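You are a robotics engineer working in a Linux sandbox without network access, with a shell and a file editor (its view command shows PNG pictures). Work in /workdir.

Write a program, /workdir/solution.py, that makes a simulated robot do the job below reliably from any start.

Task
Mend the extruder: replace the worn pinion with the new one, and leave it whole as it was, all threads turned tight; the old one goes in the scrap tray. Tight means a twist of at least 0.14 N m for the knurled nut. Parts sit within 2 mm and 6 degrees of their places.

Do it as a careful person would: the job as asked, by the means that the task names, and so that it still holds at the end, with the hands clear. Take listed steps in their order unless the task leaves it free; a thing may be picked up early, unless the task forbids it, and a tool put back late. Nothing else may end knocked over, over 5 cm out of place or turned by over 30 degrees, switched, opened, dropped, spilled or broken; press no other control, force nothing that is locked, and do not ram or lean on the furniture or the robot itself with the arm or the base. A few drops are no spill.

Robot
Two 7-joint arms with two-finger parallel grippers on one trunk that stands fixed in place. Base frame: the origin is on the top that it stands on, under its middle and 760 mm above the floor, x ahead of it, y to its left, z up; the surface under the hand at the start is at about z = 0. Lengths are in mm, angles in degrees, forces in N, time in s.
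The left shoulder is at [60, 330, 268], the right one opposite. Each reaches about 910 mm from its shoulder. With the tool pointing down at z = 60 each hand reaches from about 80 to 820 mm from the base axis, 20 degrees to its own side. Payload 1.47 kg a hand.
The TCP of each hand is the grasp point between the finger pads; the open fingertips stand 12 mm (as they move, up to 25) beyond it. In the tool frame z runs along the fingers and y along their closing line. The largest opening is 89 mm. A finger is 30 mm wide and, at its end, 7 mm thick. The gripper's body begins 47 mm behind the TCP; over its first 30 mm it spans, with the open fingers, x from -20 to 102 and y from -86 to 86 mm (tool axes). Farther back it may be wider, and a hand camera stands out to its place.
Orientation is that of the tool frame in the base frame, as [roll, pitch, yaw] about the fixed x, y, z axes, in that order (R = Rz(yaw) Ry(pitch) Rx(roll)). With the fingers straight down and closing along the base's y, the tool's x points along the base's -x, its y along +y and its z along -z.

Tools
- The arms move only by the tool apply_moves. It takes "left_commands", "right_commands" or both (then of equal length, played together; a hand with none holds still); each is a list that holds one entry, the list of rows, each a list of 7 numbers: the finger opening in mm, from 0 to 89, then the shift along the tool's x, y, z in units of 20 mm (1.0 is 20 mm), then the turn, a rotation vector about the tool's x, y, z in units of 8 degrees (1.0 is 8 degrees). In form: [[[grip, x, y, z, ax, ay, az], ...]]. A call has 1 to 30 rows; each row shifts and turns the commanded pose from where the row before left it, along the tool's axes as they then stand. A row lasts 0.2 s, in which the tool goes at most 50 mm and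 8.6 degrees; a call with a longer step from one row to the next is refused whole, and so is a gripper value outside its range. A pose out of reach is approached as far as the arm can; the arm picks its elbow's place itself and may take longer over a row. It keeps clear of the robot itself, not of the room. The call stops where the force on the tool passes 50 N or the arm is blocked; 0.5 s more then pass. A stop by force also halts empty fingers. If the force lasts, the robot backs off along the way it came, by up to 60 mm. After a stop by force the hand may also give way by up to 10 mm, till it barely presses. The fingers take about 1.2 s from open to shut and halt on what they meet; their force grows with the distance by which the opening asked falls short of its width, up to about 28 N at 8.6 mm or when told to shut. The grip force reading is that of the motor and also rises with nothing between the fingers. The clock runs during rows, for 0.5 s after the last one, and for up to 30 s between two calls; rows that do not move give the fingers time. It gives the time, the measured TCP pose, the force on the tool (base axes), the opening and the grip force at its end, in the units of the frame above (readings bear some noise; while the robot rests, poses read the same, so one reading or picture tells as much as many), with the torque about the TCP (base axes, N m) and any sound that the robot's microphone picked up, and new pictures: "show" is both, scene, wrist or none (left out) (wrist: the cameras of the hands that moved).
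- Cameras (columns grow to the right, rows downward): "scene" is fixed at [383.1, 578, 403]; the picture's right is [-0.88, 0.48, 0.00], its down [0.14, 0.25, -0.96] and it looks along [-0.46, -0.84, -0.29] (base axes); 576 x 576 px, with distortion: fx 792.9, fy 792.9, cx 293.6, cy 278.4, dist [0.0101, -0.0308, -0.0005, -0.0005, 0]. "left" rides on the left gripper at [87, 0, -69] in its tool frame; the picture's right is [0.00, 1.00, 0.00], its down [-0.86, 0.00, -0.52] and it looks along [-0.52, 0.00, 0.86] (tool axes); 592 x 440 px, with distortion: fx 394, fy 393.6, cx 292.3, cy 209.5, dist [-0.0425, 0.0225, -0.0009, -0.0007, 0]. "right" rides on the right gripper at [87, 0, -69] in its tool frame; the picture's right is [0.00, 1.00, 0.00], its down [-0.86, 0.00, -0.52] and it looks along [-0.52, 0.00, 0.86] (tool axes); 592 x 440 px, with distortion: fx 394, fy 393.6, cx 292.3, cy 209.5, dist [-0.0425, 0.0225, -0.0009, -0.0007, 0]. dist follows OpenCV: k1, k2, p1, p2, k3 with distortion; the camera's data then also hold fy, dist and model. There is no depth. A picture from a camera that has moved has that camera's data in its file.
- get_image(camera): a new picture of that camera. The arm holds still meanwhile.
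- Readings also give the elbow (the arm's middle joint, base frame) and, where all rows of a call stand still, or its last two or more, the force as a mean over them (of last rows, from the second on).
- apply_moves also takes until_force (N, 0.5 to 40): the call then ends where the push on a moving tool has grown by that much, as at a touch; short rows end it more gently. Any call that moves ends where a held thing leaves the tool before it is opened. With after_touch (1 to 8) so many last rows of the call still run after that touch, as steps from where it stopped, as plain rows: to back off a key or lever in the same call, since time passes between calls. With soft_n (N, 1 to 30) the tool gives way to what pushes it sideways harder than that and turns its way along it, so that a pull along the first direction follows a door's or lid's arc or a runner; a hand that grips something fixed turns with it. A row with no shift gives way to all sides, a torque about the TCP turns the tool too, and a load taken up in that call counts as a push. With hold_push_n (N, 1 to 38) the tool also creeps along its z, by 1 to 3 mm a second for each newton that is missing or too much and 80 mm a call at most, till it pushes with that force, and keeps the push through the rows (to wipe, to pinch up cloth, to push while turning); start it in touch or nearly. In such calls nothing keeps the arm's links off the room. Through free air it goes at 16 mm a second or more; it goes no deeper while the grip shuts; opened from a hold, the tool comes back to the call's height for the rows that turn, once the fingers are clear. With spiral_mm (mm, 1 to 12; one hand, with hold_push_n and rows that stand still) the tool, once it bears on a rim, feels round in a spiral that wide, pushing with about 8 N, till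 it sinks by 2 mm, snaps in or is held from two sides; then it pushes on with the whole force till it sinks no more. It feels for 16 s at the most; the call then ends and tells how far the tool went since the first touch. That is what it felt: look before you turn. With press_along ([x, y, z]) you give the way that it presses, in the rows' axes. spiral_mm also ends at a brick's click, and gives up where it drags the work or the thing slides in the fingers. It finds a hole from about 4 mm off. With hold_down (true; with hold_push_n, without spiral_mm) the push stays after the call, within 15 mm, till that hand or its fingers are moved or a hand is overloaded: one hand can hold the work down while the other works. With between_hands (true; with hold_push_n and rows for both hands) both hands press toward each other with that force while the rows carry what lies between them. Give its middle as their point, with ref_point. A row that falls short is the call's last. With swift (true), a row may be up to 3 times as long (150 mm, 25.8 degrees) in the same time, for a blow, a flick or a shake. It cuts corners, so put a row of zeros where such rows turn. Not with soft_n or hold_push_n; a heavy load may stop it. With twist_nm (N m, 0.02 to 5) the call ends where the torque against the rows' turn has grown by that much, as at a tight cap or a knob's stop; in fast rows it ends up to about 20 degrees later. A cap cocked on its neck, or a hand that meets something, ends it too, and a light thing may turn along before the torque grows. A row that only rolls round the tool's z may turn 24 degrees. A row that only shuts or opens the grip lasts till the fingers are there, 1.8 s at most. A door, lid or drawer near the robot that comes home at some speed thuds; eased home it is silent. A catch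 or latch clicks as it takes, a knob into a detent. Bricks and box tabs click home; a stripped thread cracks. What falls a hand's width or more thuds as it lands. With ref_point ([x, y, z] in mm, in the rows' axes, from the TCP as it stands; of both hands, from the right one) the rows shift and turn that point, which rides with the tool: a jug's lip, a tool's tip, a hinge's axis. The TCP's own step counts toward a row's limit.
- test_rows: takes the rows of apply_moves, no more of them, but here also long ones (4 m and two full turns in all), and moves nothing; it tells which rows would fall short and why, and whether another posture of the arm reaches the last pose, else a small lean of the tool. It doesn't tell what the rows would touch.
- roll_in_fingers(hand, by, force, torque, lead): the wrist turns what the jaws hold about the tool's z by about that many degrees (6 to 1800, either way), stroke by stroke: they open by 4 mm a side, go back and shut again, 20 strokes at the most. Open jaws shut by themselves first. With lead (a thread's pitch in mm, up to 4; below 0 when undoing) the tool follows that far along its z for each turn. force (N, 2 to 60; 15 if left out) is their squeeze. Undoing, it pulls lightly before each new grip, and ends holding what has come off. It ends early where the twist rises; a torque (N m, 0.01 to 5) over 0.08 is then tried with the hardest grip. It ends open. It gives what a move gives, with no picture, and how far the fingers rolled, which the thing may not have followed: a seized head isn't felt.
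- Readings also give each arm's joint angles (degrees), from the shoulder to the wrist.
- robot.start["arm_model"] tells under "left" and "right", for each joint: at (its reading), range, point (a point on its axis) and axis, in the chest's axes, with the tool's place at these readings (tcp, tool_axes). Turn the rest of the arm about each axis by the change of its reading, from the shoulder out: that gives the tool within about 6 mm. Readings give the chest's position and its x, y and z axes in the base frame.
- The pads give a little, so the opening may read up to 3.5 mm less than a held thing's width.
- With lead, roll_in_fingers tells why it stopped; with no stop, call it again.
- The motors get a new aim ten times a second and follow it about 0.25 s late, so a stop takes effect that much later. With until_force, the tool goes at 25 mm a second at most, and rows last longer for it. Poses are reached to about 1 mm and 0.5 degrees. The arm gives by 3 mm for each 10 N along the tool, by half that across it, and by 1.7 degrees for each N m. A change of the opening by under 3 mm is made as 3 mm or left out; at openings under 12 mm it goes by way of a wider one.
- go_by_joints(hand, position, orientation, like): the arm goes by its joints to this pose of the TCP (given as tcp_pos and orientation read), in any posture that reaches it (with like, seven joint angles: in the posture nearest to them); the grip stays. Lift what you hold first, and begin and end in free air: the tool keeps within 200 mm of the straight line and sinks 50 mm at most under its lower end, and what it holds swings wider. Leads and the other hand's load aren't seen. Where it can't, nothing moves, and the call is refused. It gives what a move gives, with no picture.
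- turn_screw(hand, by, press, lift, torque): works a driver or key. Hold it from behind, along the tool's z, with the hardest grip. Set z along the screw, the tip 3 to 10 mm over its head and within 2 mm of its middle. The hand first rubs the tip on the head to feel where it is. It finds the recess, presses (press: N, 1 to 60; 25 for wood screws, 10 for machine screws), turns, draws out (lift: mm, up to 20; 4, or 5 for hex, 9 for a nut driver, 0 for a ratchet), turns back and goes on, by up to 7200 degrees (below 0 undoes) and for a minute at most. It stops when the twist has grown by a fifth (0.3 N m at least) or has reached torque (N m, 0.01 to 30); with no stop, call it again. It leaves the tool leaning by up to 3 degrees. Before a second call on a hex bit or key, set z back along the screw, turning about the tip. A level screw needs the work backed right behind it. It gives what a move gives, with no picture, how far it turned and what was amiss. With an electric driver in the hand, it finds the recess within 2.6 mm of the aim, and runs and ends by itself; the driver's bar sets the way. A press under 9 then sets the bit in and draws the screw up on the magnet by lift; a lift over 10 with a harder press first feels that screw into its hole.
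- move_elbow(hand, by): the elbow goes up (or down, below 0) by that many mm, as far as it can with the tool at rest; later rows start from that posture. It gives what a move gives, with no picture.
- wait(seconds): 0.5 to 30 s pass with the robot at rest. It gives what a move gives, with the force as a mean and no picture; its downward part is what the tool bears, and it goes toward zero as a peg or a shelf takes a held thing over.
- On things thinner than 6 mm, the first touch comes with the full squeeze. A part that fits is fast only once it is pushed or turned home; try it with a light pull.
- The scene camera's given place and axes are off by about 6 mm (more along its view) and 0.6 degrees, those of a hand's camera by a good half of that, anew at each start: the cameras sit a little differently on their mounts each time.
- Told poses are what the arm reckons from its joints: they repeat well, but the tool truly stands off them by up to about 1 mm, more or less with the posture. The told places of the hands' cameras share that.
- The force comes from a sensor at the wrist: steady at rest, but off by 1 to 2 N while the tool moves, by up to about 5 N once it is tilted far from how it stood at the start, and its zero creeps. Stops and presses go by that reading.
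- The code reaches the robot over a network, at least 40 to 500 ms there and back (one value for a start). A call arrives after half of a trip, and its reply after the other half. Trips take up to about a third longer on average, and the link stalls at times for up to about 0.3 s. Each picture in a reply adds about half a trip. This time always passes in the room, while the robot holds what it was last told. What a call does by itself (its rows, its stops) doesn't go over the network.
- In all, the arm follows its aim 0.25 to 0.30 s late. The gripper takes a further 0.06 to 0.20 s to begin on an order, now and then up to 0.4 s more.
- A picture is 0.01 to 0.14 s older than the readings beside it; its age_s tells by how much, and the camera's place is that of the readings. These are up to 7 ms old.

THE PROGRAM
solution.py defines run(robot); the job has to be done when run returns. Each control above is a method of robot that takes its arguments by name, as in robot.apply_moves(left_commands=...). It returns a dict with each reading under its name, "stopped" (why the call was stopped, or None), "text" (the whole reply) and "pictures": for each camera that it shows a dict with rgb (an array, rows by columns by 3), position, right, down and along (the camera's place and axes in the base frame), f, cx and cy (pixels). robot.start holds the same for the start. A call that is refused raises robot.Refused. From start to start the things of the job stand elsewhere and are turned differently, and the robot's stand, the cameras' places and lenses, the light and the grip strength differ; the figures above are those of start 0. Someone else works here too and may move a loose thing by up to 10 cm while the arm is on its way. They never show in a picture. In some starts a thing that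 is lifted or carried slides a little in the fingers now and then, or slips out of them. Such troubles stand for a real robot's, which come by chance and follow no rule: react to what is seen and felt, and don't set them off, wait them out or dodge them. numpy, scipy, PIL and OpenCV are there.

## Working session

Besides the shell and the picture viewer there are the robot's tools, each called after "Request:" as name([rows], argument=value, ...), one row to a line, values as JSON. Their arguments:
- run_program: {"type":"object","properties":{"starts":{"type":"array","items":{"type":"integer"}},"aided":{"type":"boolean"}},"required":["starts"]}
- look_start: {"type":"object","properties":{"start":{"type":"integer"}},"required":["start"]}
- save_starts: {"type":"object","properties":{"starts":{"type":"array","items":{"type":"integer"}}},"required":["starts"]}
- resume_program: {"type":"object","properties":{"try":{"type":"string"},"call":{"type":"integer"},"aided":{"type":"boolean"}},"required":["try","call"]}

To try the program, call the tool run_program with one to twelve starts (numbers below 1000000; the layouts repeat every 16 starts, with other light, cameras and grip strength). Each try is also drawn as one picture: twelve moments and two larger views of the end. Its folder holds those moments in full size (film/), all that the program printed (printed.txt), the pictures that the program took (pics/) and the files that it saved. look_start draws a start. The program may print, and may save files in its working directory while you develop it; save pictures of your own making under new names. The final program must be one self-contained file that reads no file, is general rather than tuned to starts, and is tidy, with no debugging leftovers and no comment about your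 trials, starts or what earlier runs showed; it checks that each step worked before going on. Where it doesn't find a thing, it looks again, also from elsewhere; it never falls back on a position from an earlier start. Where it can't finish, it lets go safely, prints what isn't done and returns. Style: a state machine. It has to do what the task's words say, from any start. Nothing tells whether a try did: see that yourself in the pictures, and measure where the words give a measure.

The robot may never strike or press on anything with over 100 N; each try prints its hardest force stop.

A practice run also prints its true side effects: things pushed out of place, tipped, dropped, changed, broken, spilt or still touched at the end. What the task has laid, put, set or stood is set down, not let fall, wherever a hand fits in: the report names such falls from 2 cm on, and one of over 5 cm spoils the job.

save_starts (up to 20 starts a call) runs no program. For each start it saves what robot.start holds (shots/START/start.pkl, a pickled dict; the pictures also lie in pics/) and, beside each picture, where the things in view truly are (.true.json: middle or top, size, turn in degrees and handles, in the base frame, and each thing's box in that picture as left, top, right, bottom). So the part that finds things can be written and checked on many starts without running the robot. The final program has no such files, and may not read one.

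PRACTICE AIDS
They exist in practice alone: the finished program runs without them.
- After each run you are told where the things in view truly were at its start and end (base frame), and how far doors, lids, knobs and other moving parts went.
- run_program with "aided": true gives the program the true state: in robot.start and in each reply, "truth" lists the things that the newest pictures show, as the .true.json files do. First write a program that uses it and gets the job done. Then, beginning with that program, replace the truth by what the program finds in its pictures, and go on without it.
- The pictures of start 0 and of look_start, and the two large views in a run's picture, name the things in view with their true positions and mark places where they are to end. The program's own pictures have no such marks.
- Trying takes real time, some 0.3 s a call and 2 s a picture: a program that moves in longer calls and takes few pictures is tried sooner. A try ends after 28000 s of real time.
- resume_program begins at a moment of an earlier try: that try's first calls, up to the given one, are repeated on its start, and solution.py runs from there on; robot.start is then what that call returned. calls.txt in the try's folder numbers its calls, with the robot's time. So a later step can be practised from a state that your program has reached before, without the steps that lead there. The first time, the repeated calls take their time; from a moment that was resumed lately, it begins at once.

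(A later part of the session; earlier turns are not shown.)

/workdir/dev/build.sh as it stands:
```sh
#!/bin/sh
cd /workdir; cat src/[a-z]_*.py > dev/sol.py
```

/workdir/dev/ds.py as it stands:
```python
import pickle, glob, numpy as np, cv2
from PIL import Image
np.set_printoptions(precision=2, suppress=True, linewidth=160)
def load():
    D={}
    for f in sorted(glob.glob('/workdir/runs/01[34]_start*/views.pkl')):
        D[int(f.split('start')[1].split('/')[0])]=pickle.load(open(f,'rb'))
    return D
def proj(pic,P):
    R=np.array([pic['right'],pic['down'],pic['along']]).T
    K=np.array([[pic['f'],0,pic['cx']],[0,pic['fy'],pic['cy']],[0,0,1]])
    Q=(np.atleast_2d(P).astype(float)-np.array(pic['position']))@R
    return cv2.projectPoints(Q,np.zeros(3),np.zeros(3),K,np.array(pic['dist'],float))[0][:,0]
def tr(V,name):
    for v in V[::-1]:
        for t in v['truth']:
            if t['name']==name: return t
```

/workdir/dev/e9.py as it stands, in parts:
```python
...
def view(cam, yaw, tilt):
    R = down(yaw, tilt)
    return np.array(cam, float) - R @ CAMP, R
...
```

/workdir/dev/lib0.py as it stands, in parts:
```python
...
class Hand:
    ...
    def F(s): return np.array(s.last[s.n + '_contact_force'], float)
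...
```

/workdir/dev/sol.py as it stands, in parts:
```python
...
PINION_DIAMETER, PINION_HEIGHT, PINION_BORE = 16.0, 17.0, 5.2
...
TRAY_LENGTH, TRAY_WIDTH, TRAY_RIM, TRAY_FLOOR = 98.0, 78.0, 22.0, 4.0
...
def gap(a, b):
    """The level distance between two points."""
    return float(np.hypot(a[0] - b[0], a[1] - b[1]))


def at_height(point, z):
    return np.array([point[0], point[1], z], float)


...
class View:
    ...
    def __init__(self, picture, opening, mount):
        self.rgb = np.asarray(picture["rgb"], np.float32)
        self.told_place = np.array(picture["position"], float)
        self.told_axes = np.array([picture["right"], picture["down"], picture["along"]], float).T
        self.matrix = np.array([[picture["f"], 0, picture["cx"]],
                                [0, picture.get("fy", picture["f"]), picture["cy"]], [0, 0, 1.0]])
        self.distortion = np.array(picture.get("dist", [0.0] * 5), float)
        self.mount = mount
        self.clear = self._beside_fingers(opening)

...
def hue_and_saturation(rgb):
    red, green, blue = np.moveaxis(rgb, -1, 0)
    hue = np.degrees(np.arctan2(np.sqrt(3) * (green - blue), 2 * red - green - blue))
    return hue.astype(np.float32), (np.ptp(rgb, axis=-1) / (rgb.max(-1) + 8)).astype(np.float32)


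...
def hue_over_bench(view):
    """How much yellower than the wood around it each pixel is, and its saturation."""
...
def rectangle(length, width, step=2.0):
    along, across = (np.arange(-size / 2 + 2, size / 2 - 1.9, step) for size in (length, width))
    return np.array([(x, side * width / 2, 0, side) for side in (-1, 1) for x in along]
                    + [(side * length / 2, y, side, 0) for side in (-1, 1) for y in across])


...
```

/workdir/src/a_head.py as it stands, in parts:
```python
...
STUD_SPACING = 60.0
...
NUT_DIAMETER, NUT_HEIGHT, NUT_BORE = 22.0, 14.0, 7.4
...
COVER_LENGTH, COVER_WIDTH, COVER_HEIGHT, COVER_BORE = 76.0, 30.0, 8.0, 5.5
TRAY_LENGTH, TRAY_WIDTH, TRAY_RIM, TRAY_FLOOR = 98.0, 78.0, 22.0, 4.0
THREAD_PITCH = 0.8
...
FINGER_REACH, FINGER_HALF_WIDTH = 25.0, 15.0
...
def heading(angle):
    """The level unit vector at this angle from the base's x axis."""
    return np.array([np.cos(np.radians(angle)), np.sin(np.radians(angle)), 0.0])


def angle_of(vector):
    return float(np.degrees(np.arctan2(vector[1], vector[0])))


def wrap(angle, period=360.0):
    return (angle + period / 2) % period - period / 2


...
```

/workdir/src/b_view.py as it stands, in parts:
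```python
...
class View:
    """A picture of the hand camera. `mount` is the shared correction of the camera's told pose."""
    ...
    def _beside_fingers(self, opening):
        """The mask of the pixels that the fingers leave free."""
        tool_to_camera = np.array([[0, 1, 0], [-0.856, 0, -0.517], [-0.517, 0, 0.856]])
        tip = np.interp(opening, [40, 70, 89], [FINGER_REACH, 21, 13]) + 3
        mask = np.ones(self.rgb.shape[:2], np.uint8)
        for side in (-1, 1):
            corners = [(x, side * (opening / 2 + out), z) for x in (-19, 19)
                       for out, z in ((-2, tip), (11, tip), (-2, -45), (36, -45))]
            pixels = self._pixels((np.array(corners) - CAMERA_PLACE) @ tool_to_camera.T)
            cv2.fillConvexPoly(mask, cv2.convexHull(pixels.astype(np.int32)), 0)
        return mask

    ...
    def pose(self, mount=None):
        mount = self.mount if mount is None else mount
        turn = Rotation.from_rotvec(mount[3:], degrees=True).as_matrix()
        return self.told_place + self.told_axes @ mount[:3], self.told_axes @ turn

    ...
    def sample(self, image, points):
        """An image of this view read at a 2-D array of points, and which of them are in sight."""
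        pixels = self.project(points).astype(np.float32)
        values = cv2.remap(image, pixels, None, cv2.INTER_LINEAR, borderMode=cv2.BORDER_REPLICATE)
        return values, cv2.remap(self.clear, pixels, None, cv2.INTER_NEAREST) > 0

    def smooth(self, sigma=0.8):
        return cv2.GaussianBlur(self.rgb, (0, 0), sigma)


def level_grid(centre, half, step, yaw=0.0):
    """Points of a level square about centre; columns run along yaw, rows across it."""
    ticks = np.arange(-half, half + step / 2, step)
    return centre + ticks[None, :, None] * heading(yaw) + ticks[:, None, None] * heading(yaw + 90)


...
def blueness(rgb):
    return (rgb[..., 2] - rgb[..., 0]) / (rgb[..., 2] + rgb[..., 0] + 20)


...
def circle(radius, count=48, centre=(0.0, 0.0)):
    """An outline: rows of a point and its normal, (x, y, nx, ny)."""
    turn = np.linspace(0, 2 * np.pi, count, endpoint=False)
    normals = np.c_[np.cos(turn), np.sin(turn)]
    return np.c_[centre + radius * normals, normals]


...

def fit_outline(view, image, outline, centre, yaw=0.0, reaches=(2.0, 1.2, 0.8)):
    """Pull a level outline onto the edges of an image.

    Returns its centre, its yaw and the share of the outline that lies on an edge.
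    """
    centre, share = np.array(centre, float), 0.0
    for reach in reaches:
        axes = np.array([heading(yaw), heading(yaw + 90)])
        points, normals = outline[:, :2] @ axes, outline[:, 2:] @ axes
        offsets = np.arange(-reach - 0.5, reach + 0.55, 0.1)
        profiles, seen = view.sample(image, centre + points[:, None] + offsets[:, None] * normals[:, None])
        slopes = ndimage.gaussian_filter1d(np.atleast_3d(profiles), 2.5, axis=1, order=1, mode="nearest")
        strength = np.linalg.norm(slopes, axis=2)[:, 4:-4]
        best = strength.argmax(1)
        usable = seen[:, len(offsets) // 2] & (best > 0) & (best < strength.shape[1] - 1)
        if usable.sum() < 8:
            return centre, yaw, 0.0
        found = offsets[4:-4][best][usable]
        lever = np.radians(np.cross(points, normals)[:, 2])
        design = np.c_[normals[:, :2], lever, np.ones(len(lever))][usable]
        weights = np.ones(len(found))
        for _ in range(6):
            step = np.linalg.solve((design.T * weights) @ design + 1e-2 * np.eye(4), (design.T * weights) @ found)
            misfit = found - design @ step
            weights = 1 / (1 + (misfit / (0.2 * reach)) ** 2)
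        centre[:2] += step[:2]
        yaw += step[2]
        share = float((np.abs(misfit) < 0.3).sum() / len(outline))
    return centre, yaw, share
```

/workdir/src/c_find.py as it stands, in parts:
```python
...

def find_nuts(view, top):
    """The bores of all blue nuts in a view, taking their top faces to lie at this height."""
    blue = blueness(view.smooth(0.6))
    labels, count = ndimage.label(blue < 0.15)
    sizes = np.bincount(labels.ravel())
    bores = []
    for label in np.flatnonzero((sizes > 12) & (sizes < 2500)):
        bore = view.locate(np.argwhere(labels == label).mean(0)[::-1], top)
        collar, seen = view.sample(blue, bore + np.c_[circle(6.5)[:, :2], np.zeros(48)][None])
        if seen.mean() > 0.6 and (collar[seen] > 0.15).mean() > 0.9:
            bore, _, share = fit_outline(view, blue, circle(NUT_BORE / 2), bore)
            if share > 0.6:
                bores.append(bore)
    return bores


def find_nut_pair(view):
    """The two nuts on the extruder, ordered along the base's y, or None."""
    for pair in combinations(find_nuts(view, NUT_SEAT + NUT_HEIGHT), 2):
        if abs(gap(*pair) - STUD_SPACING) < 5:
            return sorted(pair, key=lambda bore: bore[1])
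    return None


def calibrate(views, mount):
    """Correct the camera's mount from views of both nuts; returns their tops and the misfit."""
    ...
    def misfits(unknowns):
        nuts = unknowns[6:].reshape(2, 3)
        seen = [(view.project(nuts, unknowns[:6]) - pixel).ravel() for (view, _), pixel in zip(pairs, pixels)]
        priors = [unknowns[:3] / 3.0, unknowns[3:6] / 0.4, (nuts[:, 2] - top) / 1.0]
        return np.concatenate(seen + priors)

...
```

View /tmp/m.png

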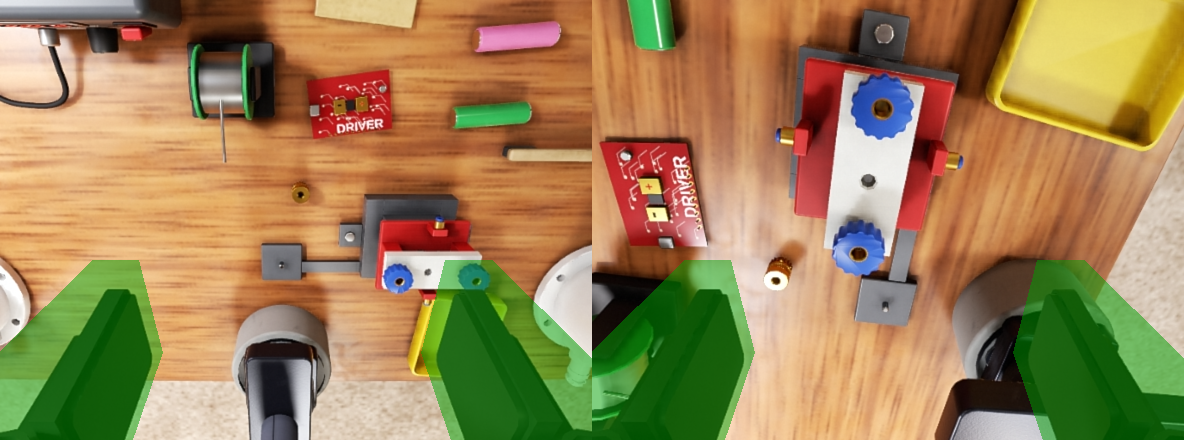

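```bash
cd /workdir; python3 - <<'E'
import re
s=open('src/b_view.py').read()
s=s.replace("tip = np.interp(opening, [40, 70, 89], [FINGER_REACH, 21, 13]) + 3","tip = np.interp(opening, [40, 70, 89], [FINGER_REACH, 21, 12])")
s=s.replace("for x in (-19, 19)","for x in (-17, 17)").replace("((-2, tip), (11, tip), (-2, -45), (36, -45))","((-1, tip), (10, tip), (-1, -45), (32, -45))")
s=s.replace('''def level_grid(centre''','''def bench_grid(z, step=1.0):
    """Points over the whole work area at height z; columns run along x, rows along y."""
    xs, ys = (np.arange(low, high, step) for low, high in zip(*WORK_AREA))
    return np.dstack([*np.meshgrid(xs, ys), np.full((len(ys), len(xs)), float(z))])


def ring_kernel(inner, outer, sector=None):
    """An averaging kernel over a ring, or over one of its eight sectors."""
    ticks = np.arange(-int(outer), int(outer) + 1)
    x, y = np.meshgrid(ticks, ticks)
    inside = (np.hypot(x, y) >= inner) & (np.hypot(x, y) <= outer)
    if sector is not None:
        inside &= np.abs(wrap(np.degrees(np.arctan2(y, x)) - 45 * sector)) <= 30
    return (inside / inside.sum()).astype(np.float32)


def ring_mean(image, inner, outer):
    return cv2.filter2D(image, -1, ring_kernel(inner, outer))


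def sector_means(image, inner, outer):
    return np.array([cv2.filter2D(image, -1, ring_kernel(inner, outer, sector)) for sector in range(8)])


def peaks(score, grid, least, apart, count=6):
    """The points of the grid where the score peaks, best first."""
    tops = (score > least) & (score == ndimage.maximum_filter(score, apart))
    return list(grid[tops][np.argsort(-score[tops])][:count])


def level_grid(centre''')
a=s.index('def fit_outline'); 
s=s[:a]+'''def fit_outline(view, image, outline, centre, yaw=0.0, reaches=(2.0, 1.2, 0.8)):
    """Pull a level outline onto the edges of an image.

    Returns its centre, its yaw and the share of the outline that lies on an edge.
    """
    centre, share = np.array(centre, float), 0.0
    grain = max(0.3, np.linalg.norm(centre - view.pose()[0]) / view.matrix[0, 0])
    for reach in reaches:
        axes = np.array([heading(yaw), heading(yaw + 90)])
        points, normals = outline[:, :2] @ axes, outline[:, 2:] @ axes
        offsets = grain / 4 * np.arange(-int(4 * reach / grain) - 8, int(4 * reach / grain) + 9)
        profiles, seen = view.sample(image, centre + points[:, None] + offsets[:, None] * normals[:, None])
        slopes = ndimage.gaussian_filter1d(np.atleast_3d(profiles), 3, axis=1, order=1, mode="nearest")
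        strength = np.linalg.norm(slopes, axis=2)[:, 5:-5]
        best = strength.argmax(1)
        usable = seen[:, len(offsets) // 2] & (best > 0) & (best < strength.shape[1] - 1)
        if usable.sum() < 8:
            return centre, yaw, 0.0
        found = offsets[5:-5][best][usable]
        lever = np.radians(np.cross(points, normals)[:, 2])
        design = np.c_[normals[:, :2], lever, np.ones(len(lever))][usable]
        weights = np.ones(len(found))
        for _ in range(6):
            step = np.linalg.solve((design.T * weights) @ design + 1e-2 * np.eye(4), (design.T * weights) @ found)
            misfit = found - design @ step
            weights = 1 / (1 + (misfit / (0.25 * reach)) ** 2)
        centre[:2] += step[:2]
        yaw += step[2]
        share = float((np.abs(misfit) < 0.8 * grain).sum() / len(outline))
    return centre, yaw, share


'''
open('src/b_view.py','w').write(s)
s=open('src/a_head.py').read()
s=s.replace("UP = np","WORK_AREA = np.array([[-45.0, -290.0], [400.0, 290.0]])\nUP = np")
open('src/a_head.py','w').write(s)
s=open('src/c_find.py').read()
a=s.index('def find_nuts'); b=s.index('def find_nut_pair')
s=s[:a]+'''def find_nuts(view, top):
    """The bores of all blue nuts in a view, taking their top faces to lie at this height."""
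    blue, grid = blueness(view.smooth(0.6)), bench_grid(top)
    plan, seen = view.sample(blue, grid)
    plan = np.clip(plan, -0.1, 0.3) * seen
    collar = np.sort(sector_means(plan, 5, 8.5), axis=0)[2]
    bores = []
    for guess in peaks(np.minimum(collar, collar - ring_mean(plan, 0, 2.5)), grid, 0.1, 11, count=12):
        colours, _ = view.sample(view.rgb, guess + np.c_[circle(6.5)[:, :2], np.zeros(48)][None])
        bore, _, share = fit_outline(view, blue, circle(NUT_BORE / 2), guess)
        if share > 0.55 and np.median(colours[..., 1] / (colours[..., 2] + 1)) < 0.85:
            bores.append(bore)
    return bores


'''+s[b:]
s=s.replace("unknowns[:3] / 3.0,","unknowns[:3] / (3.0, 3.0, 6.0),")
open('src/c_find.py','w').write(s)
E
dev/build.sh; cat > /tmp/cal.py <<'E'
import sys,time; sys.path.insert(0,'/workdir/dev')
from ds import *
import sol
D=load(); M={}
for s,V in D.items():
    mount=np.zeros(6); t0=time.time()
    views=[sol.View(v['pic'],v['w'],mount) for v in V[:9]]
    sol.calibrate(views,mount)
    nuts,mis,n=sol.calibrate(views,mount); M[s]=(mount,nuts)
    c=tr(V,'extruder cover')['centre']
    print(s,n,'mis %.2f'%mis,mount,(nuts-[c[0],c[1],90]).ravel(),'%.1fs'%(time.time()-t0), np.array([np.abs(np.array(p)-nuts)[:,:2].max() if (p:=sol.find_nut_pair(v)) else -1 for v in views]), max(len(sol.find_nuts(v,90)) for v in views))
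pickle.dump(M,open('/workdir/dev/mounts.pkl','wb'))
E
python3 /tmp/cal.py
```

```text
10 8 mis 0.21 [-0.28  0.73 -0.32 -0.28 -0.04  0.04] [ -0.55 -29.37   0.09  -0.43  30.29  -0.06] 2.7s [0.23 0.42 0.75 0.27 0.32 0.34 0.19 0.12 0.22] 12
14 8 mis 0.11 [ 0.95  1.14 -0.08 -0.27 -0.13 -0.1 ] [  0.42 -30.21   0.14   0.15  29.47  -0.17] 2.4s [ 0.15 -1.    0.2  -1.    0.19  0.19  0.13  0.1   0.1 ] 12
100 8 mis 0.23 [ 4.1  -0.65  4.02  0.03 -0.2  -0.01] [  0.7  -30.71   0.45   0.54  28.99   0.13] 2.3s [ 0.39  0.81 -1.    0.5  -1.    0.26  0.11  0.09  0.39] 12
101 7 mis 0.23 [ 0.67  0.76  8.82 -0.13 -0.25 -0.08] [  0.01 -30.23   0.21  -0.02  29.93   0.12] 2.5s [0.33 0.22 0.35 0.13 0.15 0.49 0.09 0.06 0.22] 12
102 9 mis 0.15 [ 4.14 -1.42  3.25 -0.01 -0.04 -0.17] [ -0.72 -29.34   0.07  -0.66  30.36  -0.01] 2.3s [0.18 0.27 0.27 0.24 0.33 0.1  0.16 0.04 0.18] 12
103 9 mis 0.27 [-1.74  3.23  0.58 -0.19 -0.47 -0.34] [  0.67 -30.48   0.21   0.47  29.12  -0.15] 2.6s [0.27 1.06 0.27 0.8  0.76 0.34 0.15 0.18 0.28] 12
104 7 mis 0.17 [-2.87 -1.96 -8.22 -0.13 -0.32 -0.05] [  0.23 -30.75   0.22   0.36  29.16   0.04] 2.3s [ 0.28  0.17 -1.   -1.    0.18  0.22  0.16  0.28  0.43] 12
105 7 mis 0.26 [-0.33  0.14  8.   -0.04 -0.27  0.51] [ -0.14 -30.58   0.13  -0.11  29.     0.  ] 2.7s [ 0.22 -1.   -1.   -1.   -1.    0.21  0.2   0.14  0.16] 12
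107 6 mis 0.17 [-0.36 -1.54  8.8   0.1   0.21 -0.1 ] [  0.11 -29.43   0.17  -0.23  30.19   0.08] 2.3s [-1.    0.12 -1.   -1.    0.24  0.14  0.33  0.19  0.21] 12
108 6 mis 0.19 [ 2.21 -5.03 -4.98  0.01  0.03 -0.07] [ -0.2  -29.76   0.12   0.02  30.22   0.05] 2.3s [ 0.24 -1.   -1.   -1.    0.15  0.37  0.23  0.22  0.17] 12
96 7 mis 0.22 [ 2.5  -3.93  4.41 -0.52  0.1   0.06] [ -0.34 -30.83   0.51  -0.33  29.16   0.22] 2.1s [-1.    0.7   0.43  0.31  0.6   0.24  0.14  0.3   0.41] 12
97 7 mis 0.16 [-2.44 -2.2  -1.15  0.09 -0.15 -0.3 ] [  0.09 -29.6    0.23  -0.08  30.09  -0.06] 2.9s [ 0.3   0.64  0.25  0.26  0.71  0.13  0.08  0.1  -1.  ] 12
98 7 mis 0.09 [-1.04 -2.1  -3.27  0.16  0.17 -0.14] [  0.31 -30.36   0.15   0.07  30.14  -0.08] 2.4s [-1.   -1.    0.24  0.04  0.19  0.09  0.13  0.12  0.33] 12
99 9 mis 0.23 [ 3.15  0.07  0.38 -0.46  0.1   0.12] [  0.35 -30.15   0.3    0.07  29.49   0.08] 2.6s [0.35 0.56 0.55 0.41 0.15 0.24 0.27 0.18 0.35] 12
```

```bash
cd /workdir; cat > /tmp/a.py <<'E'
import sys,time; sys.path.insert(0,'/workdir/dev')
from ds import *
from sol import *
D=load(); M=pickle.load(open('/workdir/dev/mounts.pkl','rb'))
T=[];F=[]
for s in (14,105,108,101,96):
  V=D[s]; mount,nuts=M[s]
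  for v in V[:9]:
    view=View(v['pic'],v['w'],mount)
    for b in find_nuts(view,90):
        col,_=view.sample(view.rgb, b + np.c_[circle(6.5)[:, :2], np.zeros(48)][None])
        blue=blueness(view.smooth(.6))
        _,_,sh=fit_outline(view,blue,circle(3.7),b)
        rec=(s,v['tag'],b[:2].round(0),np.median(col[0],0),round(sh,2))
        (T if min(gap(b,n) for n in nuts)<3 else F).append(rec)
for r in T[::7]: print('T',*r)
for r in F[::max(1,len(F)//12)]: print('F',*r)
print(min(r[4] for r in T))
E
python3 /tmp/a.py
```

```text
T 14 s0 [132. -53.] [ 48.43  89.28 181.58] 1.0
T 14 s0 [132. -53.] [ 48.42  89.25 181.46] 1.0
T 14 s1 [132.   6.] [ 42.64  76.43 166.52] 1.0
T 14 s3 [132. -53.] [ 60.73 100.82 187.1 ] 0.88
T 14 c0 [132.   6.] [ 88.76 113.85 189.78] 0.88
T 14 c1 [132. -53.] [ 58.64  98.56 185.64] 1.0
T 14 c2 [132. -53.] [ 44.78  75.79 161.5 ] 1.0
T 14 c3 [132.   6.] [ 44.81  79.71 172.94] 1.0
T 14 c3 [132.   6.] [ 44.81  79.8  172.94] 1.0
T 14 c4 [132. -53.] [ 45.29  85.83 179.04] 0.96
T 105 s0 [132.   6.] [ 46.71  97.02 207.86] 1.0
T 105 s1 [132.   6.] [ 44.73  87.19 190.09] 1.0
T 105 c0 [132. -54.] [ 54.84 108.27 218.31] 1.0
T 105 c0 [132. -54.] [ 54.94 108.29 218.3 ] 1.0
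T 105 c1 [132. -53.] [ 58.34 108.8  214.74] 1.0
T 105 c1 [132.   6.] [ 82.86 119.53 211.73] 0.96
T 105 c2 [132. -54.] [ 40.02  80.17 182.56] 1.0
T 105 c3 [132. -54.] [ 49.58 103.83 216.91] 0.92
T 105 c3 [132.   6.] [ 46.37  92.75 202.01] 1.0
T 105 c4 [132. -54.] [ 43.83  97.02 209.44] 1.0
T 105 c4 [132.   6.] [ 44.2   94.06 203.69] 1.0
T 108 s0 [132.  57.] [ 67.97 115.43 228.59] 0.88
T 108 c0 [132.  -3.] [ 46.42  83.41 187.2 ] 0.98
T 108 c0 [132.  -3.] [ 46.44  83.41 187.1 ] 0.96
T 108 c1 [132.  -3.] [ 54.94  88.46 190.91] 1.0
T 108 c2 [132.  -3.] [ 26.17  51.17 126.74] 1.0
T 108 c3 [132.  -3.] [ 35.95  76.53 185.06] 0.92
T 108 c3 [132.  -3.] [ 36.02  76.65 185.16] 0.92
T 108 c4 [132.  -3.] [ 36.02  75.07 183.92] 1.0
T 101 s0 [132.   7.] [ 59.14 110.81 231.  ] 0.92
T 101 s0 [132. -53.] [ 69.39 124.84 245.24] 1.0
T 101 s2 [132.   7.] [ 77.77 119.37 223.33] 0.56
T 101 c0 [132. -53.] [ 77.85 137.43 254.83] 1.0
T 101 c1 [132. -53.] [ 77.81 131.18 249.12] 1.0
T 101 c2 [132. -53.] [ 62.11 108.68 231.29] 0.88
T 101 c3 [132. -53.] [ 67.52 123.07 245.28] 1.0
T 101 c3 [132.   7.] [ 61.4  105.63 221.24] 1.0
T 101 c4 [132. -53.] [ 59.29 115.12 235.49] 1.0
T 101 c4 [132.   7.] [ 58.81 108.67 227.21] 1.0
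T 96 s0 [132. -44.] [ 47.36  96.39 207.56] 1.0
T 96 s2 [ 132. -104.] [ 54.87  96.94 193.99] 1.0
T 96 s3 [ 132. -104.] [ 44.63  86.05 183.84] 1.0
T 96 s3 [132. -44.] [ 53.77  95.04 188.03] 0.98
T 96 c0 [ 132. -104.] [ 43.07  85.76 185.64] 1.0
T 96 c1 [ 132. -104.] [ 51.64  94.76 194.51] 1.0
T 96 c1 [ 132. -104.] [ 51.63  94.76 194.51] 1.0
T 96 c2 [ 132. -104.] [ 39.24  71.68 165.79] 1.0
T 96 c3 [ 131. -104.] [ 50.04  94.54 199.52] 0.88
T 96 c4 [ 131. -104.] [ 42.32  89.13 200.93] 1.0
T 96 c4 [ 131. -104.] [ 42.32  89.13 200.97] 1.0
0.52
```

```bash
cd /workdir; python3 - <<'E'
s=open('src/b_view.py').read()
a=s.index('def peaks'); b=s.index('def level_grid')
s=s[:a]+'''def peaks(score, grid, least, apart, count=6):
    """The points of the grid where the score peaks, best first."""
    score, found = cv2.GaussianBlur(score.astype(np.float32), (0, 0), 1.0), []
    while len(found) < count and score.max() > least:
        row, column = np.unravel_index(score.argmax(), score.shape)
        found.append(grid[row, column].copy())
        cv2.circle(score, (int(column), int(row)), apart, least - 1.0, -1)
    return found


'''+s[b:]
open('src/b_view.py','w').write(s)
E
sed -i 's/grid, 0.1, 11, count=12)/grid, 0.1, 12)/' src/c_find.py; dev/build.sh; python3 /tmp/cal.py | cut -c1-220 | awk '{print $1,$2,$4,$NF}' | tr '\n' ';'; ls runs/003_start4/pics | head -30; cat > /tmp/a.py <<'E'
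import sys,time,json,glob; sys.path.insert(0,'/workdir/dev')
from ds import *
from sol import *
D=load(); M=pickle.load(open('/workdir/dev/mounts.pkl','rb'))
V=D[100]; mount,nuts=M[100]; ims=[]
def add(view,tag):
    im,_=view.sample(view.rgb,level_grid(np.array([74,54,9.]),16,1/7)); im=im.astype(np.uint8).copy(); cv2.putText(im,tag+' %.0f'%np.linalg.norm(view.pose()[0]-[74,54,9]),(0,12),0,.5,(0,255,255)); ims.append(im)
for v in V: add(View(v['pic'],v['w'],mount),v['tag'])
for f in sorted(glob.glob('runs/003_start4/pics/*[lr][ei]*.json'))[2:9]:
    d=json.load(open(f)); d['rgb']=np.array(Image.open(f[:-4]+'png').convert('RGB')); add(View(d,89,np.zeros(6)),f[-14:-5])
ims+=[ims[0]*0]*(18-len(ims))
Image.fromarray(np.vstack([np.hstack(ims[i:i+6]) for i in (0,6,12)])).save('/tmp/m.png')
print(tr(V,'pinion'))
E
python3 /tmp/a.py
```

```text
10 8 0.21 2;14 7 0.11 2;100 8 0.24 2;101 9 0.19 2;102 9 0.15 2;103 8 0.27 2;104 7 0.18 2;105 6 0.26 2;107 6 0.14 2;108 5 0.21 2;96 8 0.33 2;97 9 0.21 2;98 7 0.08 2;99 9 0.24 2;000_left.json
000_left.png
000_right.json
000_right.png
000_scene.json
000_scene.png
005_right.json
005_right.png
007_right.json
007_right.png
009_right.json
009_right.png
012_right.json
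012_right.png
014_right.json
014_right.png
016_right.json
016_right.png
019_right.json
019_right.png
020_scene.json
020_scene.png
022_right.json
022_right.png
023_scene.json
023_scene.png
025_right.json
025_right.png
026_scene.json
026_scene.png
{'name': 'pinion', 'centre': [74.0, 54.0, 8.0], 'size': [16.0, 16.0, 17.0], 'yaw': -87.0, 'tilt': 90, 'foot_top_z': [-2.0, 18.0]}
```

View /tmp/m.png

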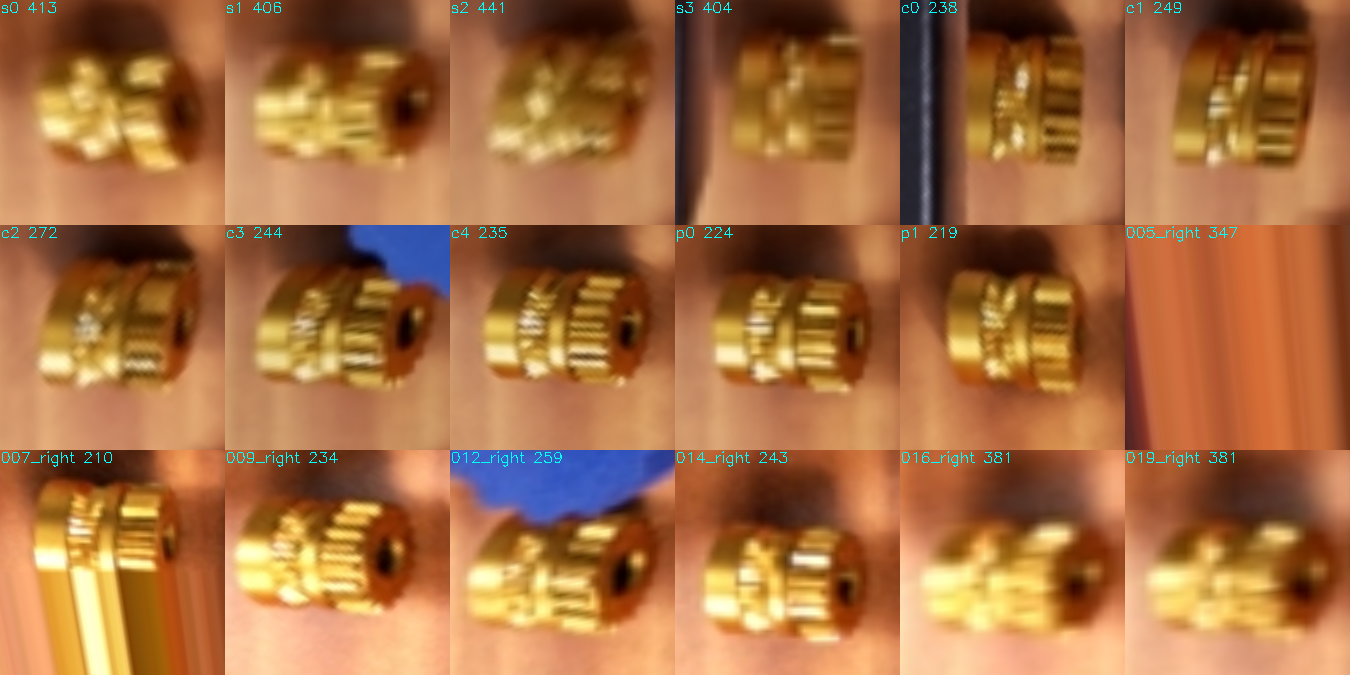

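```bash
cd /workdir; cat >> src/c_find.py <<'E'
def brass_spots(views, z=14.0):
    """Places where the views agree on a spot of a pinion's size that is yellower than the bench."""
    grid = bench_grid(z)
    total, count = np.zeros(grid.shape[:2], np.float32), np.zeros(grid.shape[:2], np.float32)
    for view in views:
        excess, saturation = hue_over_bench(view)
        yellow = np.clip(excess, 0, 12) * ((saturation > 0.25) & (excess < 40))
        plan, seen = view.sample(yellow, grid)
        seen = cv2.erode(seen.astype(np.uint8), np.ones((15, 15)))
        total += seen * np.maximum(ring_mean(plan, 0, 7) - sector_means(plan, 13, 18).max(0), 0)
        count += seen
    return peaks(total / (count + 0.7), grid, 1.2, 20)


def log_colours(view):
    return np.log(view.smooth(0.6) + 15)


def find_standing_pinion(view, near, top, within=14.0):
    """The middle of the top face of an upright brass pinion near this place, or None."""
    colours, grid = log_colours(view), level_grid(at_height(near, top), within + 7, 0.5)
    light, seen = view.sample(colours[..., :2].mean(2), grid)
    score = (sector_means(light, 8, 12).min(0) - ring_mean(light, 0, 4)) * seen
    for guess in peaks(score, grid, 0.25, 12, count=2):
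        face, _ = view.sample(view.rgb, guess + np.c_[circle(5.2)[:, :2], np.zeros(48)][None])
        hue, saturation = hue_and_saturation(np.median(face[0], axis=0))
        if not (27 < hue < 65 and saturation > 0.3 or np.median(face) > 225):
            continue
        bore, _, bore_share = fit_outline(view, colours, circle(PINION_BORE / 2), guess, reaches=(1.2, 0.8))
        rim, _, rim_share = fit_outline(view, colours, circle(PINION_DIAMETER / 2), bore, reaches=(1.0, 0.7))
        if bore_share + rim_share > 1.0:
            return rim if rim_share > 0.5 else bore, bore_share, rim_share
    return None


def find_lying_pinion(views, near, base):
    """The middle of a lying pinion and the way its toothed end points, from views from above."""
    spots = [spot for spot in brass_spots(views, base + 11) if gap(spot, near) < 15]
    if not spots:
        return None
    middle = at_height(spots[0], base + 14)
    ticks = np.arange(-12, 12.1, 0.25)
    x, y = np.meshgrid(ticks, ticks)
    grain = np.zeros(x.shape, complex)
    square = 0j
    for view in views:
        light, _ = view.sample(np.log(view.rgb[..., 1] + 15), level_grid(middle, 12, 0.25))
        fine = cv2.GaussianBlur(light, (0, 0), 1.0) - cv2.GaussianBlur(light, (0, 0), 3.0)
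        slope = np.gradient(fine, axis=1) + 1j * np.gradient(fine, axis=0)
        grain += slope ** 2 / (np.abs(slope) + 1e-3)
        square += (slope ** 4 / (np.abs(slope) ** 3 + 1e-9))[np.hypot(x, y) < 7].sum()
    ways = np.degrees(np.angle(square)) / 4 + np.arange(4) * 90
    stripes = []
    for way in ways:
        along, across = x * heading(way)[0] + y * heading(way)[1], y * heading(way)[0] - x * heading(way)[1]
        band = (along > 4) & (along < 8) & (np.abs(across) < 5)
        stripes.append(-(grain[band] * np.exp(-2j * np.radians(way))).real.mean())
    return at_height(middle, base), float(wrap(ways[np.argmax(stripes)])), np.array(stripes) * 100


def find_tray(view):
    """The middle and yaw of the yellow tray's rim if the view shows all of it, else None."""
    hue, saturation = hue_and_saturation(view.smooth(1.0))
    grid = bench_grid(TRAY_RIM - 4)
    plan, seen = view.sample(((hue > 41) & (hue < 66) & (saturation > 0.4)).astype(np.uint8), grid)
    plan = cv2.morphologyEx(plan * seen, cv2.MORPH_CLOSE, np.ones((5, 5)))
    for contour in cv2.findContours(plan, cv2.RETR_EXTERNAL, cv2.CHAIN_APPROX_NONE)[0]:
        (column, row), sides, turn = cv2.minAreaRect(contour)
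        filled = cv2.contourArea(cv2.convexHull(contour)) / (sides[0] * sides[1] + 1)
        if abs(max(sides) - TRAY_LENGTH - 2) < 9 and abs(min(sides) - TRAY_WIDTH - 2) < 9 and filled > 0.85:
            return at_height(grid[0, 0] + (column, row, 0), 0.0), turn + 90 * (sides[1] > sides[0]), sides
    return None


def bare_bench(view):
    """The mask of the pixels that show the wood of the bench."""
    excess, saturation = hue_over_bench(view)
    return ((np.abs(excess) < 6) & (saturation > 0.27)).astype(np.uint8)


E
dev/build.sh; cat > /tmp/a.py <<'E'
import sys,time,json,glob; sys.path.insert(0,'/workdir/dev')
from ds import *
from sol import *
D=load(); M=pickle.load(open('/workdir/dev/mounts.pkl','rb'))
for s,V in D.items():
    mount,nuts=M[s]; views=[View(v['pic'],v['w'],mount) for v in V if v['hand']=='left']
    t=np.array(tr(V,'pinion')['centre']); t0=time.time()
    sp=brass_spots(views[:9])
    print(s,'spots',[ (p-t)[:2].astype(int).tolist() for p in sp],'%.1fs'%(time.time()-t0))
    o=[]
    for v,w in zip(V,views):
        r=find_standing_pinion(w,t,t[2]+8.5-.5)
        if r: o.append('%s(%.1f %.1f|%.1f %.1f)'%(v['tag'],*(r[0]-t)[:2],r[1],r[2]))
    print('   ',*o)
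    tt=tr(V,'scrap tray'); o=[]
    for v,w in zip(V,views):
        r=find_tray(w)
        if r: o.append('%s(%.0f %.0f %.0f|%.0f %.0f)'%(v['tag'],*(r[0]-tt['centre'])[:2],wrap(r[1]-tt['yaw'],180),max(r[2]),min(r[2])))
    print('    tray',*o)
    if s==100:
        for v,w in zip(V,views): print(v['tag'],find_lying_pinion([w],t,0))
E
python3 /tmp/a.py
```

```text
10 spots [[-2, 0], [79, -80], [75, -54], [39, -245], [24, -175], [38, -312]] 1.7s
    s0(-0.4 0.6|1.0 0.9) s1(-0.1 0.1|1.0 0.9) s2(-0.8 -0.6|1.0 1.0) s3(-0.6 0.8|0.9 1.0) c0(-0.7 0.8|0.9 0.8) c1(-0.7 1.0|0.9 0.9) c2(-0.9 0.3|0.7 0.6) c3(-1.1 -0.4|1.0 0.7) p0(-0.4 1.4|1.0 0.9) p1(-0.3 1.0|1.0 0.9)
    tray s1(-0 3 90|102 89) s2(-1 0 -90|103 83) s3(-0 1 -90|102 82)
14 spots [[-1, 0], [203, 110], [207, 83], [309, -154], [168, -148], [168, -56]] 1.6s
    s0(0.7 0.6|1.0 0.9) s1(0.7 -0.6|1.0 1.0) s2(0.5 -0.6|1.0 1.0) s3(-0.5 -1.3|1.0 0.9) c1(0.6 -0.4|1.0 1.0) c2(0.4 -0.4|1.0 1.0) c3(0.7 -0.4|0.7 0.9) c4(0.3 -0.4|0.9 0.6) p0(-0.1 -0.4|0.9 1.0) p1(-0.5 -0.7|1.0 0.7)
    tray s2(1 1 -89|104 82) s3(0 -0 -90|102 82) c3(2 1 -90|109 82) p0(-0 -0 -90|103 82)
100 spots [[2, -2], [181, -31], [177, -5], [286, -270], [126, -125], [141, -264]] 1.5s
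    c3(12.3 -3.8|0.5 0.5)
    tray s2(1 -1 -90|103 82) s3(2 -2 -90|102 82) c3(2 -1 -90|109 82)
s0 (array([75., 53.,  0.]), -4.08601713180542, array([ 1.81,  0.18,  0.32, -0.33]))
s1 (array([74., 54.,  0.]), -2.4897077083587646, array([ 2.06, -0.57,  0.83, -0.08]))
s2 (array([75., 53.,  0.]), -23.228946685791016, array([ 0.61, -0.66,  0.3 ,  0.1 ]))
s3 (array([76., 53.,  0.]), 0.17204949259757996, array([ 1.22, -0.36, -0.46,  0.27]))
c0 (array([76., 54.,  0.]), 5.127922058105469, array([ 3.3 , -0.17, -1.4 ,  1.43]))
c1 (array([77., 54.,  0.]), 2.6521432399749756, array([ 1.59, -0.22, -0.59, -0.18]))
c2 (array([74., 52.,  0.]), 2.116459608078003, array([ 4.01, -0.38,  0.28,  0.96]))
c3 (array([75., 52.,  0.]), 1.0655158758163452, array([ 6.06, -1.35,  0.61,  0.28]))
c4 (array([73., 52.,  0.]), 2.485222816467285, array([ 5.71, -1.09,  0.13,  0.54]))
p0 (array([73., 53.,  0.]), 0.7943041920661926, array([ 3.96, -1.04,  0.23, -0.38]))
p1 (array([74., 52.,  0.]), 7.963745594024658, array([ 2.78,  0.9 , -0.67, -2.12]))
101 spots [[-1, 4], [153, -33], [98, -127], [114, -197], [157, 232], [114, -245]] 1.6s
    s0(0.3 0.3|1.0 0.9) s1(0.6 0.1|1.0 0.8) s3(-0.2 -0.6|1.0 0.9) c0(-0.3 -0.4|0.9 0.8) c1(-0.5 0.5|0.9 0.7) c2(0.2 -0.3|1.0 0.6) c3(0.2 -0.3|0.9 0.9) c4(-0.3 -0.1|1.0 1.0) p0(-0.1 -0.7|1.0 0.8) p1(-0.1 -0.0|1.0 0.7)
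    tray s2(-1 -0 90|105 83) s3(-1 -1 89|103 83)
102 spots [[-1, 4], [199, -113], [197, -87], [301, -350], [160, -344], [161, -247]] 1.7s
    s0(0.2 1.4|1.0 1.0) s3(-0.0 1.9|1.0 0.8) c0(-0.4 1.9|1.0 0.8) c1(-0.1 1.8|1.0 0.8) c2(0.1 1.2|1.0 1.0)
    tray s2(-2 1 -90|104 82) s3(-2 2 -89|102 81) c3(-2 3 -90|107 80) c4(-1 1 90|106 88)
103 spots [[0, 0], [156, -139], [159, -166], [175, 100], [121, -299], [121, -396]] 1.5s
    s0(0.5 -1.1|1.0 0.9) s1(0.7 -2.0|1.0 1.0) c0(0.7 -4.1|1.0 0.9) c1(1.1 -3.7|1.0 0.8)
    tray s1(-0 -1 90|103 83) s2(0 -1 -90|103 82) s3(1 -1 90|101 82) c2(-0 -0 90|101 82) c3(-1 -0 89|102 85) c4(-0 -1 89|102 87)
104 spots [[1, 1], [87, -40], [91, -66], [51, -205], [114, 200], [50, -298]] 1.4s
    s0(2.6 -0.3|1.0 0.7) s1(2.2 -0.7|1.0 0.9) s2(2.3 -0.5|1.0 0.9) s3(2.4 -2.0|1.0 1.0) c0(0.9 -2.3|1.0 0.8) c1(1.5 -1.9|1.0 0.9) c2(1.4 -1.3|1.0 0.8) c3(1.4 -1.2|1.0 0.9) p0(1.2 -0.6|1.0 0.9) p1(0.6 -1.1|1.0 0.8)
    tray s2(1 0 90|105 82) s3(1 -1 -90|103 82) c3(1 -1 -86|100 89) p1(10 -0 2|94 78)
105 spots [[-2, 0], [93, -74], [196, -313], [89, -47], [54, -306], [54, -217]] 1.4s
    s0(0.8 0.4|1.0 0.6) s1(-0.1 -0.7|1.0 1.0) s2(-0.5 -1.3|1.0 0.9) s3(-0.8 -1.8|1.0 1.0) c0(-0.8 -2.2|0.9 0.8) c1(-0.2 -1.6|1.0 0.8) c3(-0.8 -0.8|1.0 0.9) p0(0.2 -0.6|1.0 0.6) p1(-0.1 -0.8|1.0 0.9)
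    tray s2(0 0 -89|103 85) s3(1 -1 90|102 82)
107 spots [[0, 2], [9, 40], [6, 67], [-30, -189], [-30, -100], [-46, -53]] 1.6s
    s1(-0.3 3.0|1.0 0.6) s2(-0.0 2.7|1.0 0.8) s3(0.3 1.5|1.0 0.9) c0(-0.8 0.5|1.0 0.8) c1(-0.3 1.0|1.0 0.9) c2(-0.0 1.6|1.0 1.0) p0(0.1 1.3|1.0 1.0) p1(0.6 1.2|1.0 0.8)
    tray s2(1 2 -90|103 83) s3(2 0 90|102 83)
108 spots [[1, -1], [77, 192], [38, 51], [37, -40], [37, 10], [37, 31]] 1.6s
    s0(1.0 -0.1|1.0 0.8) s1(1.5 0.8|1.0 0.9) s2(1.5 -0.4|1.0 0.8) s3(0.2 -1.5|1.0 0.7) c4(1.1 1.3|1.0 0.8) p0(1.3 0.3|1.0 0.9) p1(0.5 -0.7|1.0 0.9)
    tray s1(1 2 -90|102 89) s2(0 0 90|102 83) s3(-1 -1 90|102 82) p0(-1 1 90|102 86) p1(-3 0 90|103 83)
96 spots [[0, 0], [55, 10], [52, 36], [79, 278], [15, -131], [0, -85]] 1.6s
    s0(0.1 0.5|1.0 0.8) s1(-0.2 -0.3|1.0 0.6) s2(0.6 -0.6|1.0 1.0) s3(0.0 -0.8|1.0 1.0) c0(-0.2 -0.7|1.0 1.0) c1(-0.1 -0.5|0.9 1.0) c2(-0.4 -0.9|1.0 1.0) p0(-0.3 -0.8|1.0 0.9) p1(0.3 -0.4|1.0 0.9)
    tray s2(-0 -1 90|105 82) s3(-0 -1 -90|102 82) c3(-1 -1 90|108 85)
97 spots [[-1, 0], [83, -76], [44, -286], [28, -170], [45, -244], [79, -50]] 1.4s
    s0(0.9 0.6|1.0 0.8) s1(0.5 -0.2|1.0 1.0) s2(0.4 -0.5|1.0 0.9) s3(0.2 0.1|1.0 1.0) c0(0.1 0.2|0.9 0.8) c1(0.2 -0.2|1.0 0.9) c3(-0.0 -0.4|0.9 0.9) p0(0.0 0.4|1.0 0.9) p1(0.4 0.7|1.0 0.8)
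    tray s2(1 -0 89|107 82) s3(0 0 -90|104 82) c2(1 -0 -90|107 83) c4(1 1 90|107 89) p1(13 1 -5|100 80)
98 spots [[-1, 1], [73, -30], [77, -57], [38, -199], [22, -150], [147, 113]] 1.4s
    s0(0.8 0.1|1.0 1.0) s1(0.1 -0.3|1.0 1.0) s2(-0.4 0.5|1.0 1.0) s3(-0.5 0.6|1.0 1.0) c0(-0.9 0.8|0.7 0.9) c1(-0.2 0.4|1.0 0.9) c2(-0.2 0.5|1.0 1.0) p0(0.3 0.2|1.0 0.6) p1(-0.1 -0.1|1.0 0.8)
    tray s2(0 -0 90|108 83) s3(0 -0 -90|104 83) c2(1 -1 90|107 84)
99 spots [[0, 2], [165, -174], [161, -147], [269, -412], [126, -404], [126, -314]] 1.4s
    s0(0.8 0.3|1.0 0.9) s1(0.8 -0.3|1.0 1.0) c0(0.4 -2.8|0.8 0.8) c1(0.8 -2.5|1.0 0.8)
    tray s2(2 1 90|102 87) s3(0 -0 90|102 83) c2(2 1 90|101 88) c3(4 1 -89|102 89)
```

```bash
cd /workdir; python3 - <<'E'
s=open('src/c_find.py').read()
s=s.replace('''def find_tray(view):''','''def cover_outline():
    holes = [circle(COVER_BORE / 2, 12, (side * STUD_SPACING / 2, 0.0)) for side in (-1, 1)]
    return np.vstack([rectangle(COVER_LENGTH, COVER_WIDTH)] + holes)


def fit_cover(view, guess, yaw):
    """The middle of the cover's top face and the way to its shaft hole, from a close guess, or None."""
    colours = log_colours(view)
    middle, yaw, share = fit_outline(view, colours, cover_outline(), guess, yaw, reaches=(3.0, 1.5, 0.8))
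    light, seen = view.sample(colours.mean(2), level_grid(middle, 12, 0.5, yaw))
    ahead, behind = (light[21:28, 21 + 6 * side:28 + 6 * side].mean() for side in (1, -1))
    if share < 0.4 or abs(ahead - behind) < 0.08:
        return None
    return middle, wrap(yaw + 180 * (behind < ahead)), share, ahead - behind


def find_cover(view, top):
    """Like fit_cover, for a cover anywhere in the view whose top face lies at this height."""
    rgb, grid = view.smooth(1.0), bench_grid(top, 2.0)
    pale = (hue_and_saturation(rgb)[1] < 0.22) & (rgb.min(2) > 0.45 * np.median(rgb.max(2)))
    plan, seen = view.sample(pale.astype(np.float32), grid)
    x, y = np.meshgrid(np.arange(-50, 51, 2.0), np.arange(-50, 51, 2.0))
    yaws, scores = np.arange(0, 180, 4), []
    for yaw in yaws:
        beyond = np.maximum(np.abs(x * heading(yaw)[0] + y * heading(yaw)[1]) - COVER_LENGTH / 2,
                            np.abs(y * heading(yaw)[0] - x * heading(yaw)[1]) - COVER_WIDTH / 2)
        inside, margin = beyond < 0, (beyond > 0) & (beyond < 8)
        scores.append(cv2.filter2D(plan * seen, -1, inside / inside.sum() - margin / margin.sum()))
    best = np.max(scores, axis=0)
    for guess in peaks(best, grid, 0.4, 10, count=3):
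        column, row = np.round((guess - grid[0, 0])[:2] / 2).astype(int)
        found = fit_cover(view, guess, yaws[np.argmax([score[row, column] for score in scores])])
        if found:
            return found
    return None


def find_tray(view):''')
s=s.replace("TRAY_LENGTH - 2) < 9","TRAY_LENGTH) < 7").replace("TRAY_WIDTH - 2) < 9","TRAY_WIDTH - 1) < 7")
s+='''def carve_heights(views, step):
    """How high things can stand on each cell of the work area: up to where a view sees past them."""
    masks = [cv2.morphologyEx(bare_bench(view), cv2.MORPH_OPEN, np.ones((3, 3))) for view in views]
    heights = np.zeros(bench_grid(0, step).shape[:2], np.float32)
    solid = np.ones(heights.shape, bool)
    for z in np.arange(2, 100, 6.0):
        grid = bench_grid(z, step)
        for view, mask in zip(views, masks):
            bare, seen = view.sample(mask, grid)
            solid &= ~(seen & (bare > 0))
        heights[solid] = z + 6
    return heights


'''
open('src/c_find.py','w').write(s)
E
sed -i 's/= 98.0, 78.0, 22.0/= 102.0, 82.0, 22.0/' src/a_head.py; dev/build.sh; cat > /tmp/a.py <<'E'
import sys,time,json,glob; sys.path.insert(0,'/workdir/dev')
from ds import *
from sol import *
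D=load(); M=pickle.load(open('/workdir/dev/mounts.pkl','rb')); ims=[]
for s,V in D.items():
    mount,nuts=M[s]; views=[View(v['pic'],v['w'],mount) for v in V if v['hand']=='left']
    mid=at_height(nuts.mean(0),76); o=[]
    for v,w in list(zip(V,views))[4:9]:
        r=fit_cover(w,mid,angle_of(nuts[1]-nuts[0]))
        o.append('%s(%.1f %.1f %.1f|%.2f %.2f)'%(v['tag'],*(r[0]-mid)[:2],r[1],r[2],r[3]) if r else '-')
    print(s,*o)
    t0=time.time(); H=carve_heights(views[:9],2.0)
    im=cv2.applyColorMap((H*2.5).astype(np.uint8),cv2.COLORMAP_TURBO)[::-1,:,::-1].copy(); cv2.putText(im,str(s),(5,15),0,.5,(255,255,255)); ims.append(im)
print(time.time()-t0)
ims+=[ims[0]*0]*4
Image.fromarray(np.vstack([np.hstack(ims[i:i+6]) for i in (0,6,12)])).save('/tmp/m.png')
for f in sorted(glob.glob('runs/01[12]_start0/pics/*right.json'))+sorted(glob.glob('runs/009_start0/pics/*right.json')):
    d=json.load(open(f)); d['rgb']=np.array(Image.open(f[:-4]+'png').convert('RGB'))
    r=find_cover(View(d,30,np.zeros(6)),8)
    if r: print(f[5:8],f[-14:-11],np.array(d['position']).round(),r)
E
python3 /tmp/a.py
```

```text
10 c0(-0.9 -0.7 89.8|0.57 -0.80) c1(-0.1 -1.1 89.8|0.75 -0.76) c2(0.8 -0.5 89.8|0.67 -1.05) - c4(0.7 -0.5 89.8|0.63 -0.87)
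14 c0(-0.9 -0.8 90.2|0.44 -0.80) c1(-0.0 -1.3 90.1|0.75 -0.71) c2(0.6 -0.9 90.2|0.60 -1.06) - c4(0.7 -0.4 90.1|0.56 -0.82)
100 - c1(-0.0 -1.2 90.0|0.72 -0.66) c2(0.6 0.1 90.0|0.65 -1.22) - -
101 - c1(-0.1 -1.1 90.1|0.74 -0.58) - - -
102 c0(-0.9 -0.4 89.5|0.44 -0.83) c1(-0.1 -1.4 89.8|0.75 -0.65) c2(0.6 0.3 89.9|0.69 -1.25) - -
103 c0(-0.9 -0.3 90.2|0.57 -0.91) c1(0.2 -0.8 90.1|0.75 -0.87) c2(0.6 -0.8 90.1|0.68 -1.06) - c4(0.6 -0.3 90.0|0.63 -1.05)
104 - c1(-0.1 -1.7 89.7|0.76 -0.68) - c3(0.2 0.3 89.9|0.56 -0.91) -
105 c0(-0.8 -0.5 90.2|0.42 -0.81) c1(0.0 -1.2 90.1|0.74 -0.65) c2(0.8 0.4 90.1|0.52 -1.13) - c4(0.7 -0.2 90.0|0.46 -0.87)
107 - c1(-0.0 -1.3 90.1|0.75 -0.75) - - -
108 - c1(-0.1 -2.4 89.8|0.72 -0.49) - c3(0.1 0.1 89.8|0.62 -0.77) -
96 - c1(0.0 -1.3 89.8|0.75 -0.66) c2(0.6 -0.3 89.9|0.54 -1.12) - -
97 c0(-0.8 -0.2 90.0|0.56 -0.75) c1(0.0 -1.3 90.0|0.77 -0.69) c2(0.9 -0.6 90.0|0.59 -1.11) - c4(0.6 0.4 89.9|0.60 -1.01)
98 - c1(-0.0 -1.2 90.2|0.71 -0.84) - - c4(0.4 1.1 90.1|0.73 -1.00)
99 - c1(-0.1 -1.2 90.0|0.71 -0.73) c2(0.7 -0.4 90.1|0.63 -1.17) - -
0.8879189491271973
012 390 [  70. -106.  178.] (array([ 187.21, -104.81,    8.  ]), np.float64(-1.5022123659926478), 0.5238095238095238, np.float32(-0.6270933))
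```

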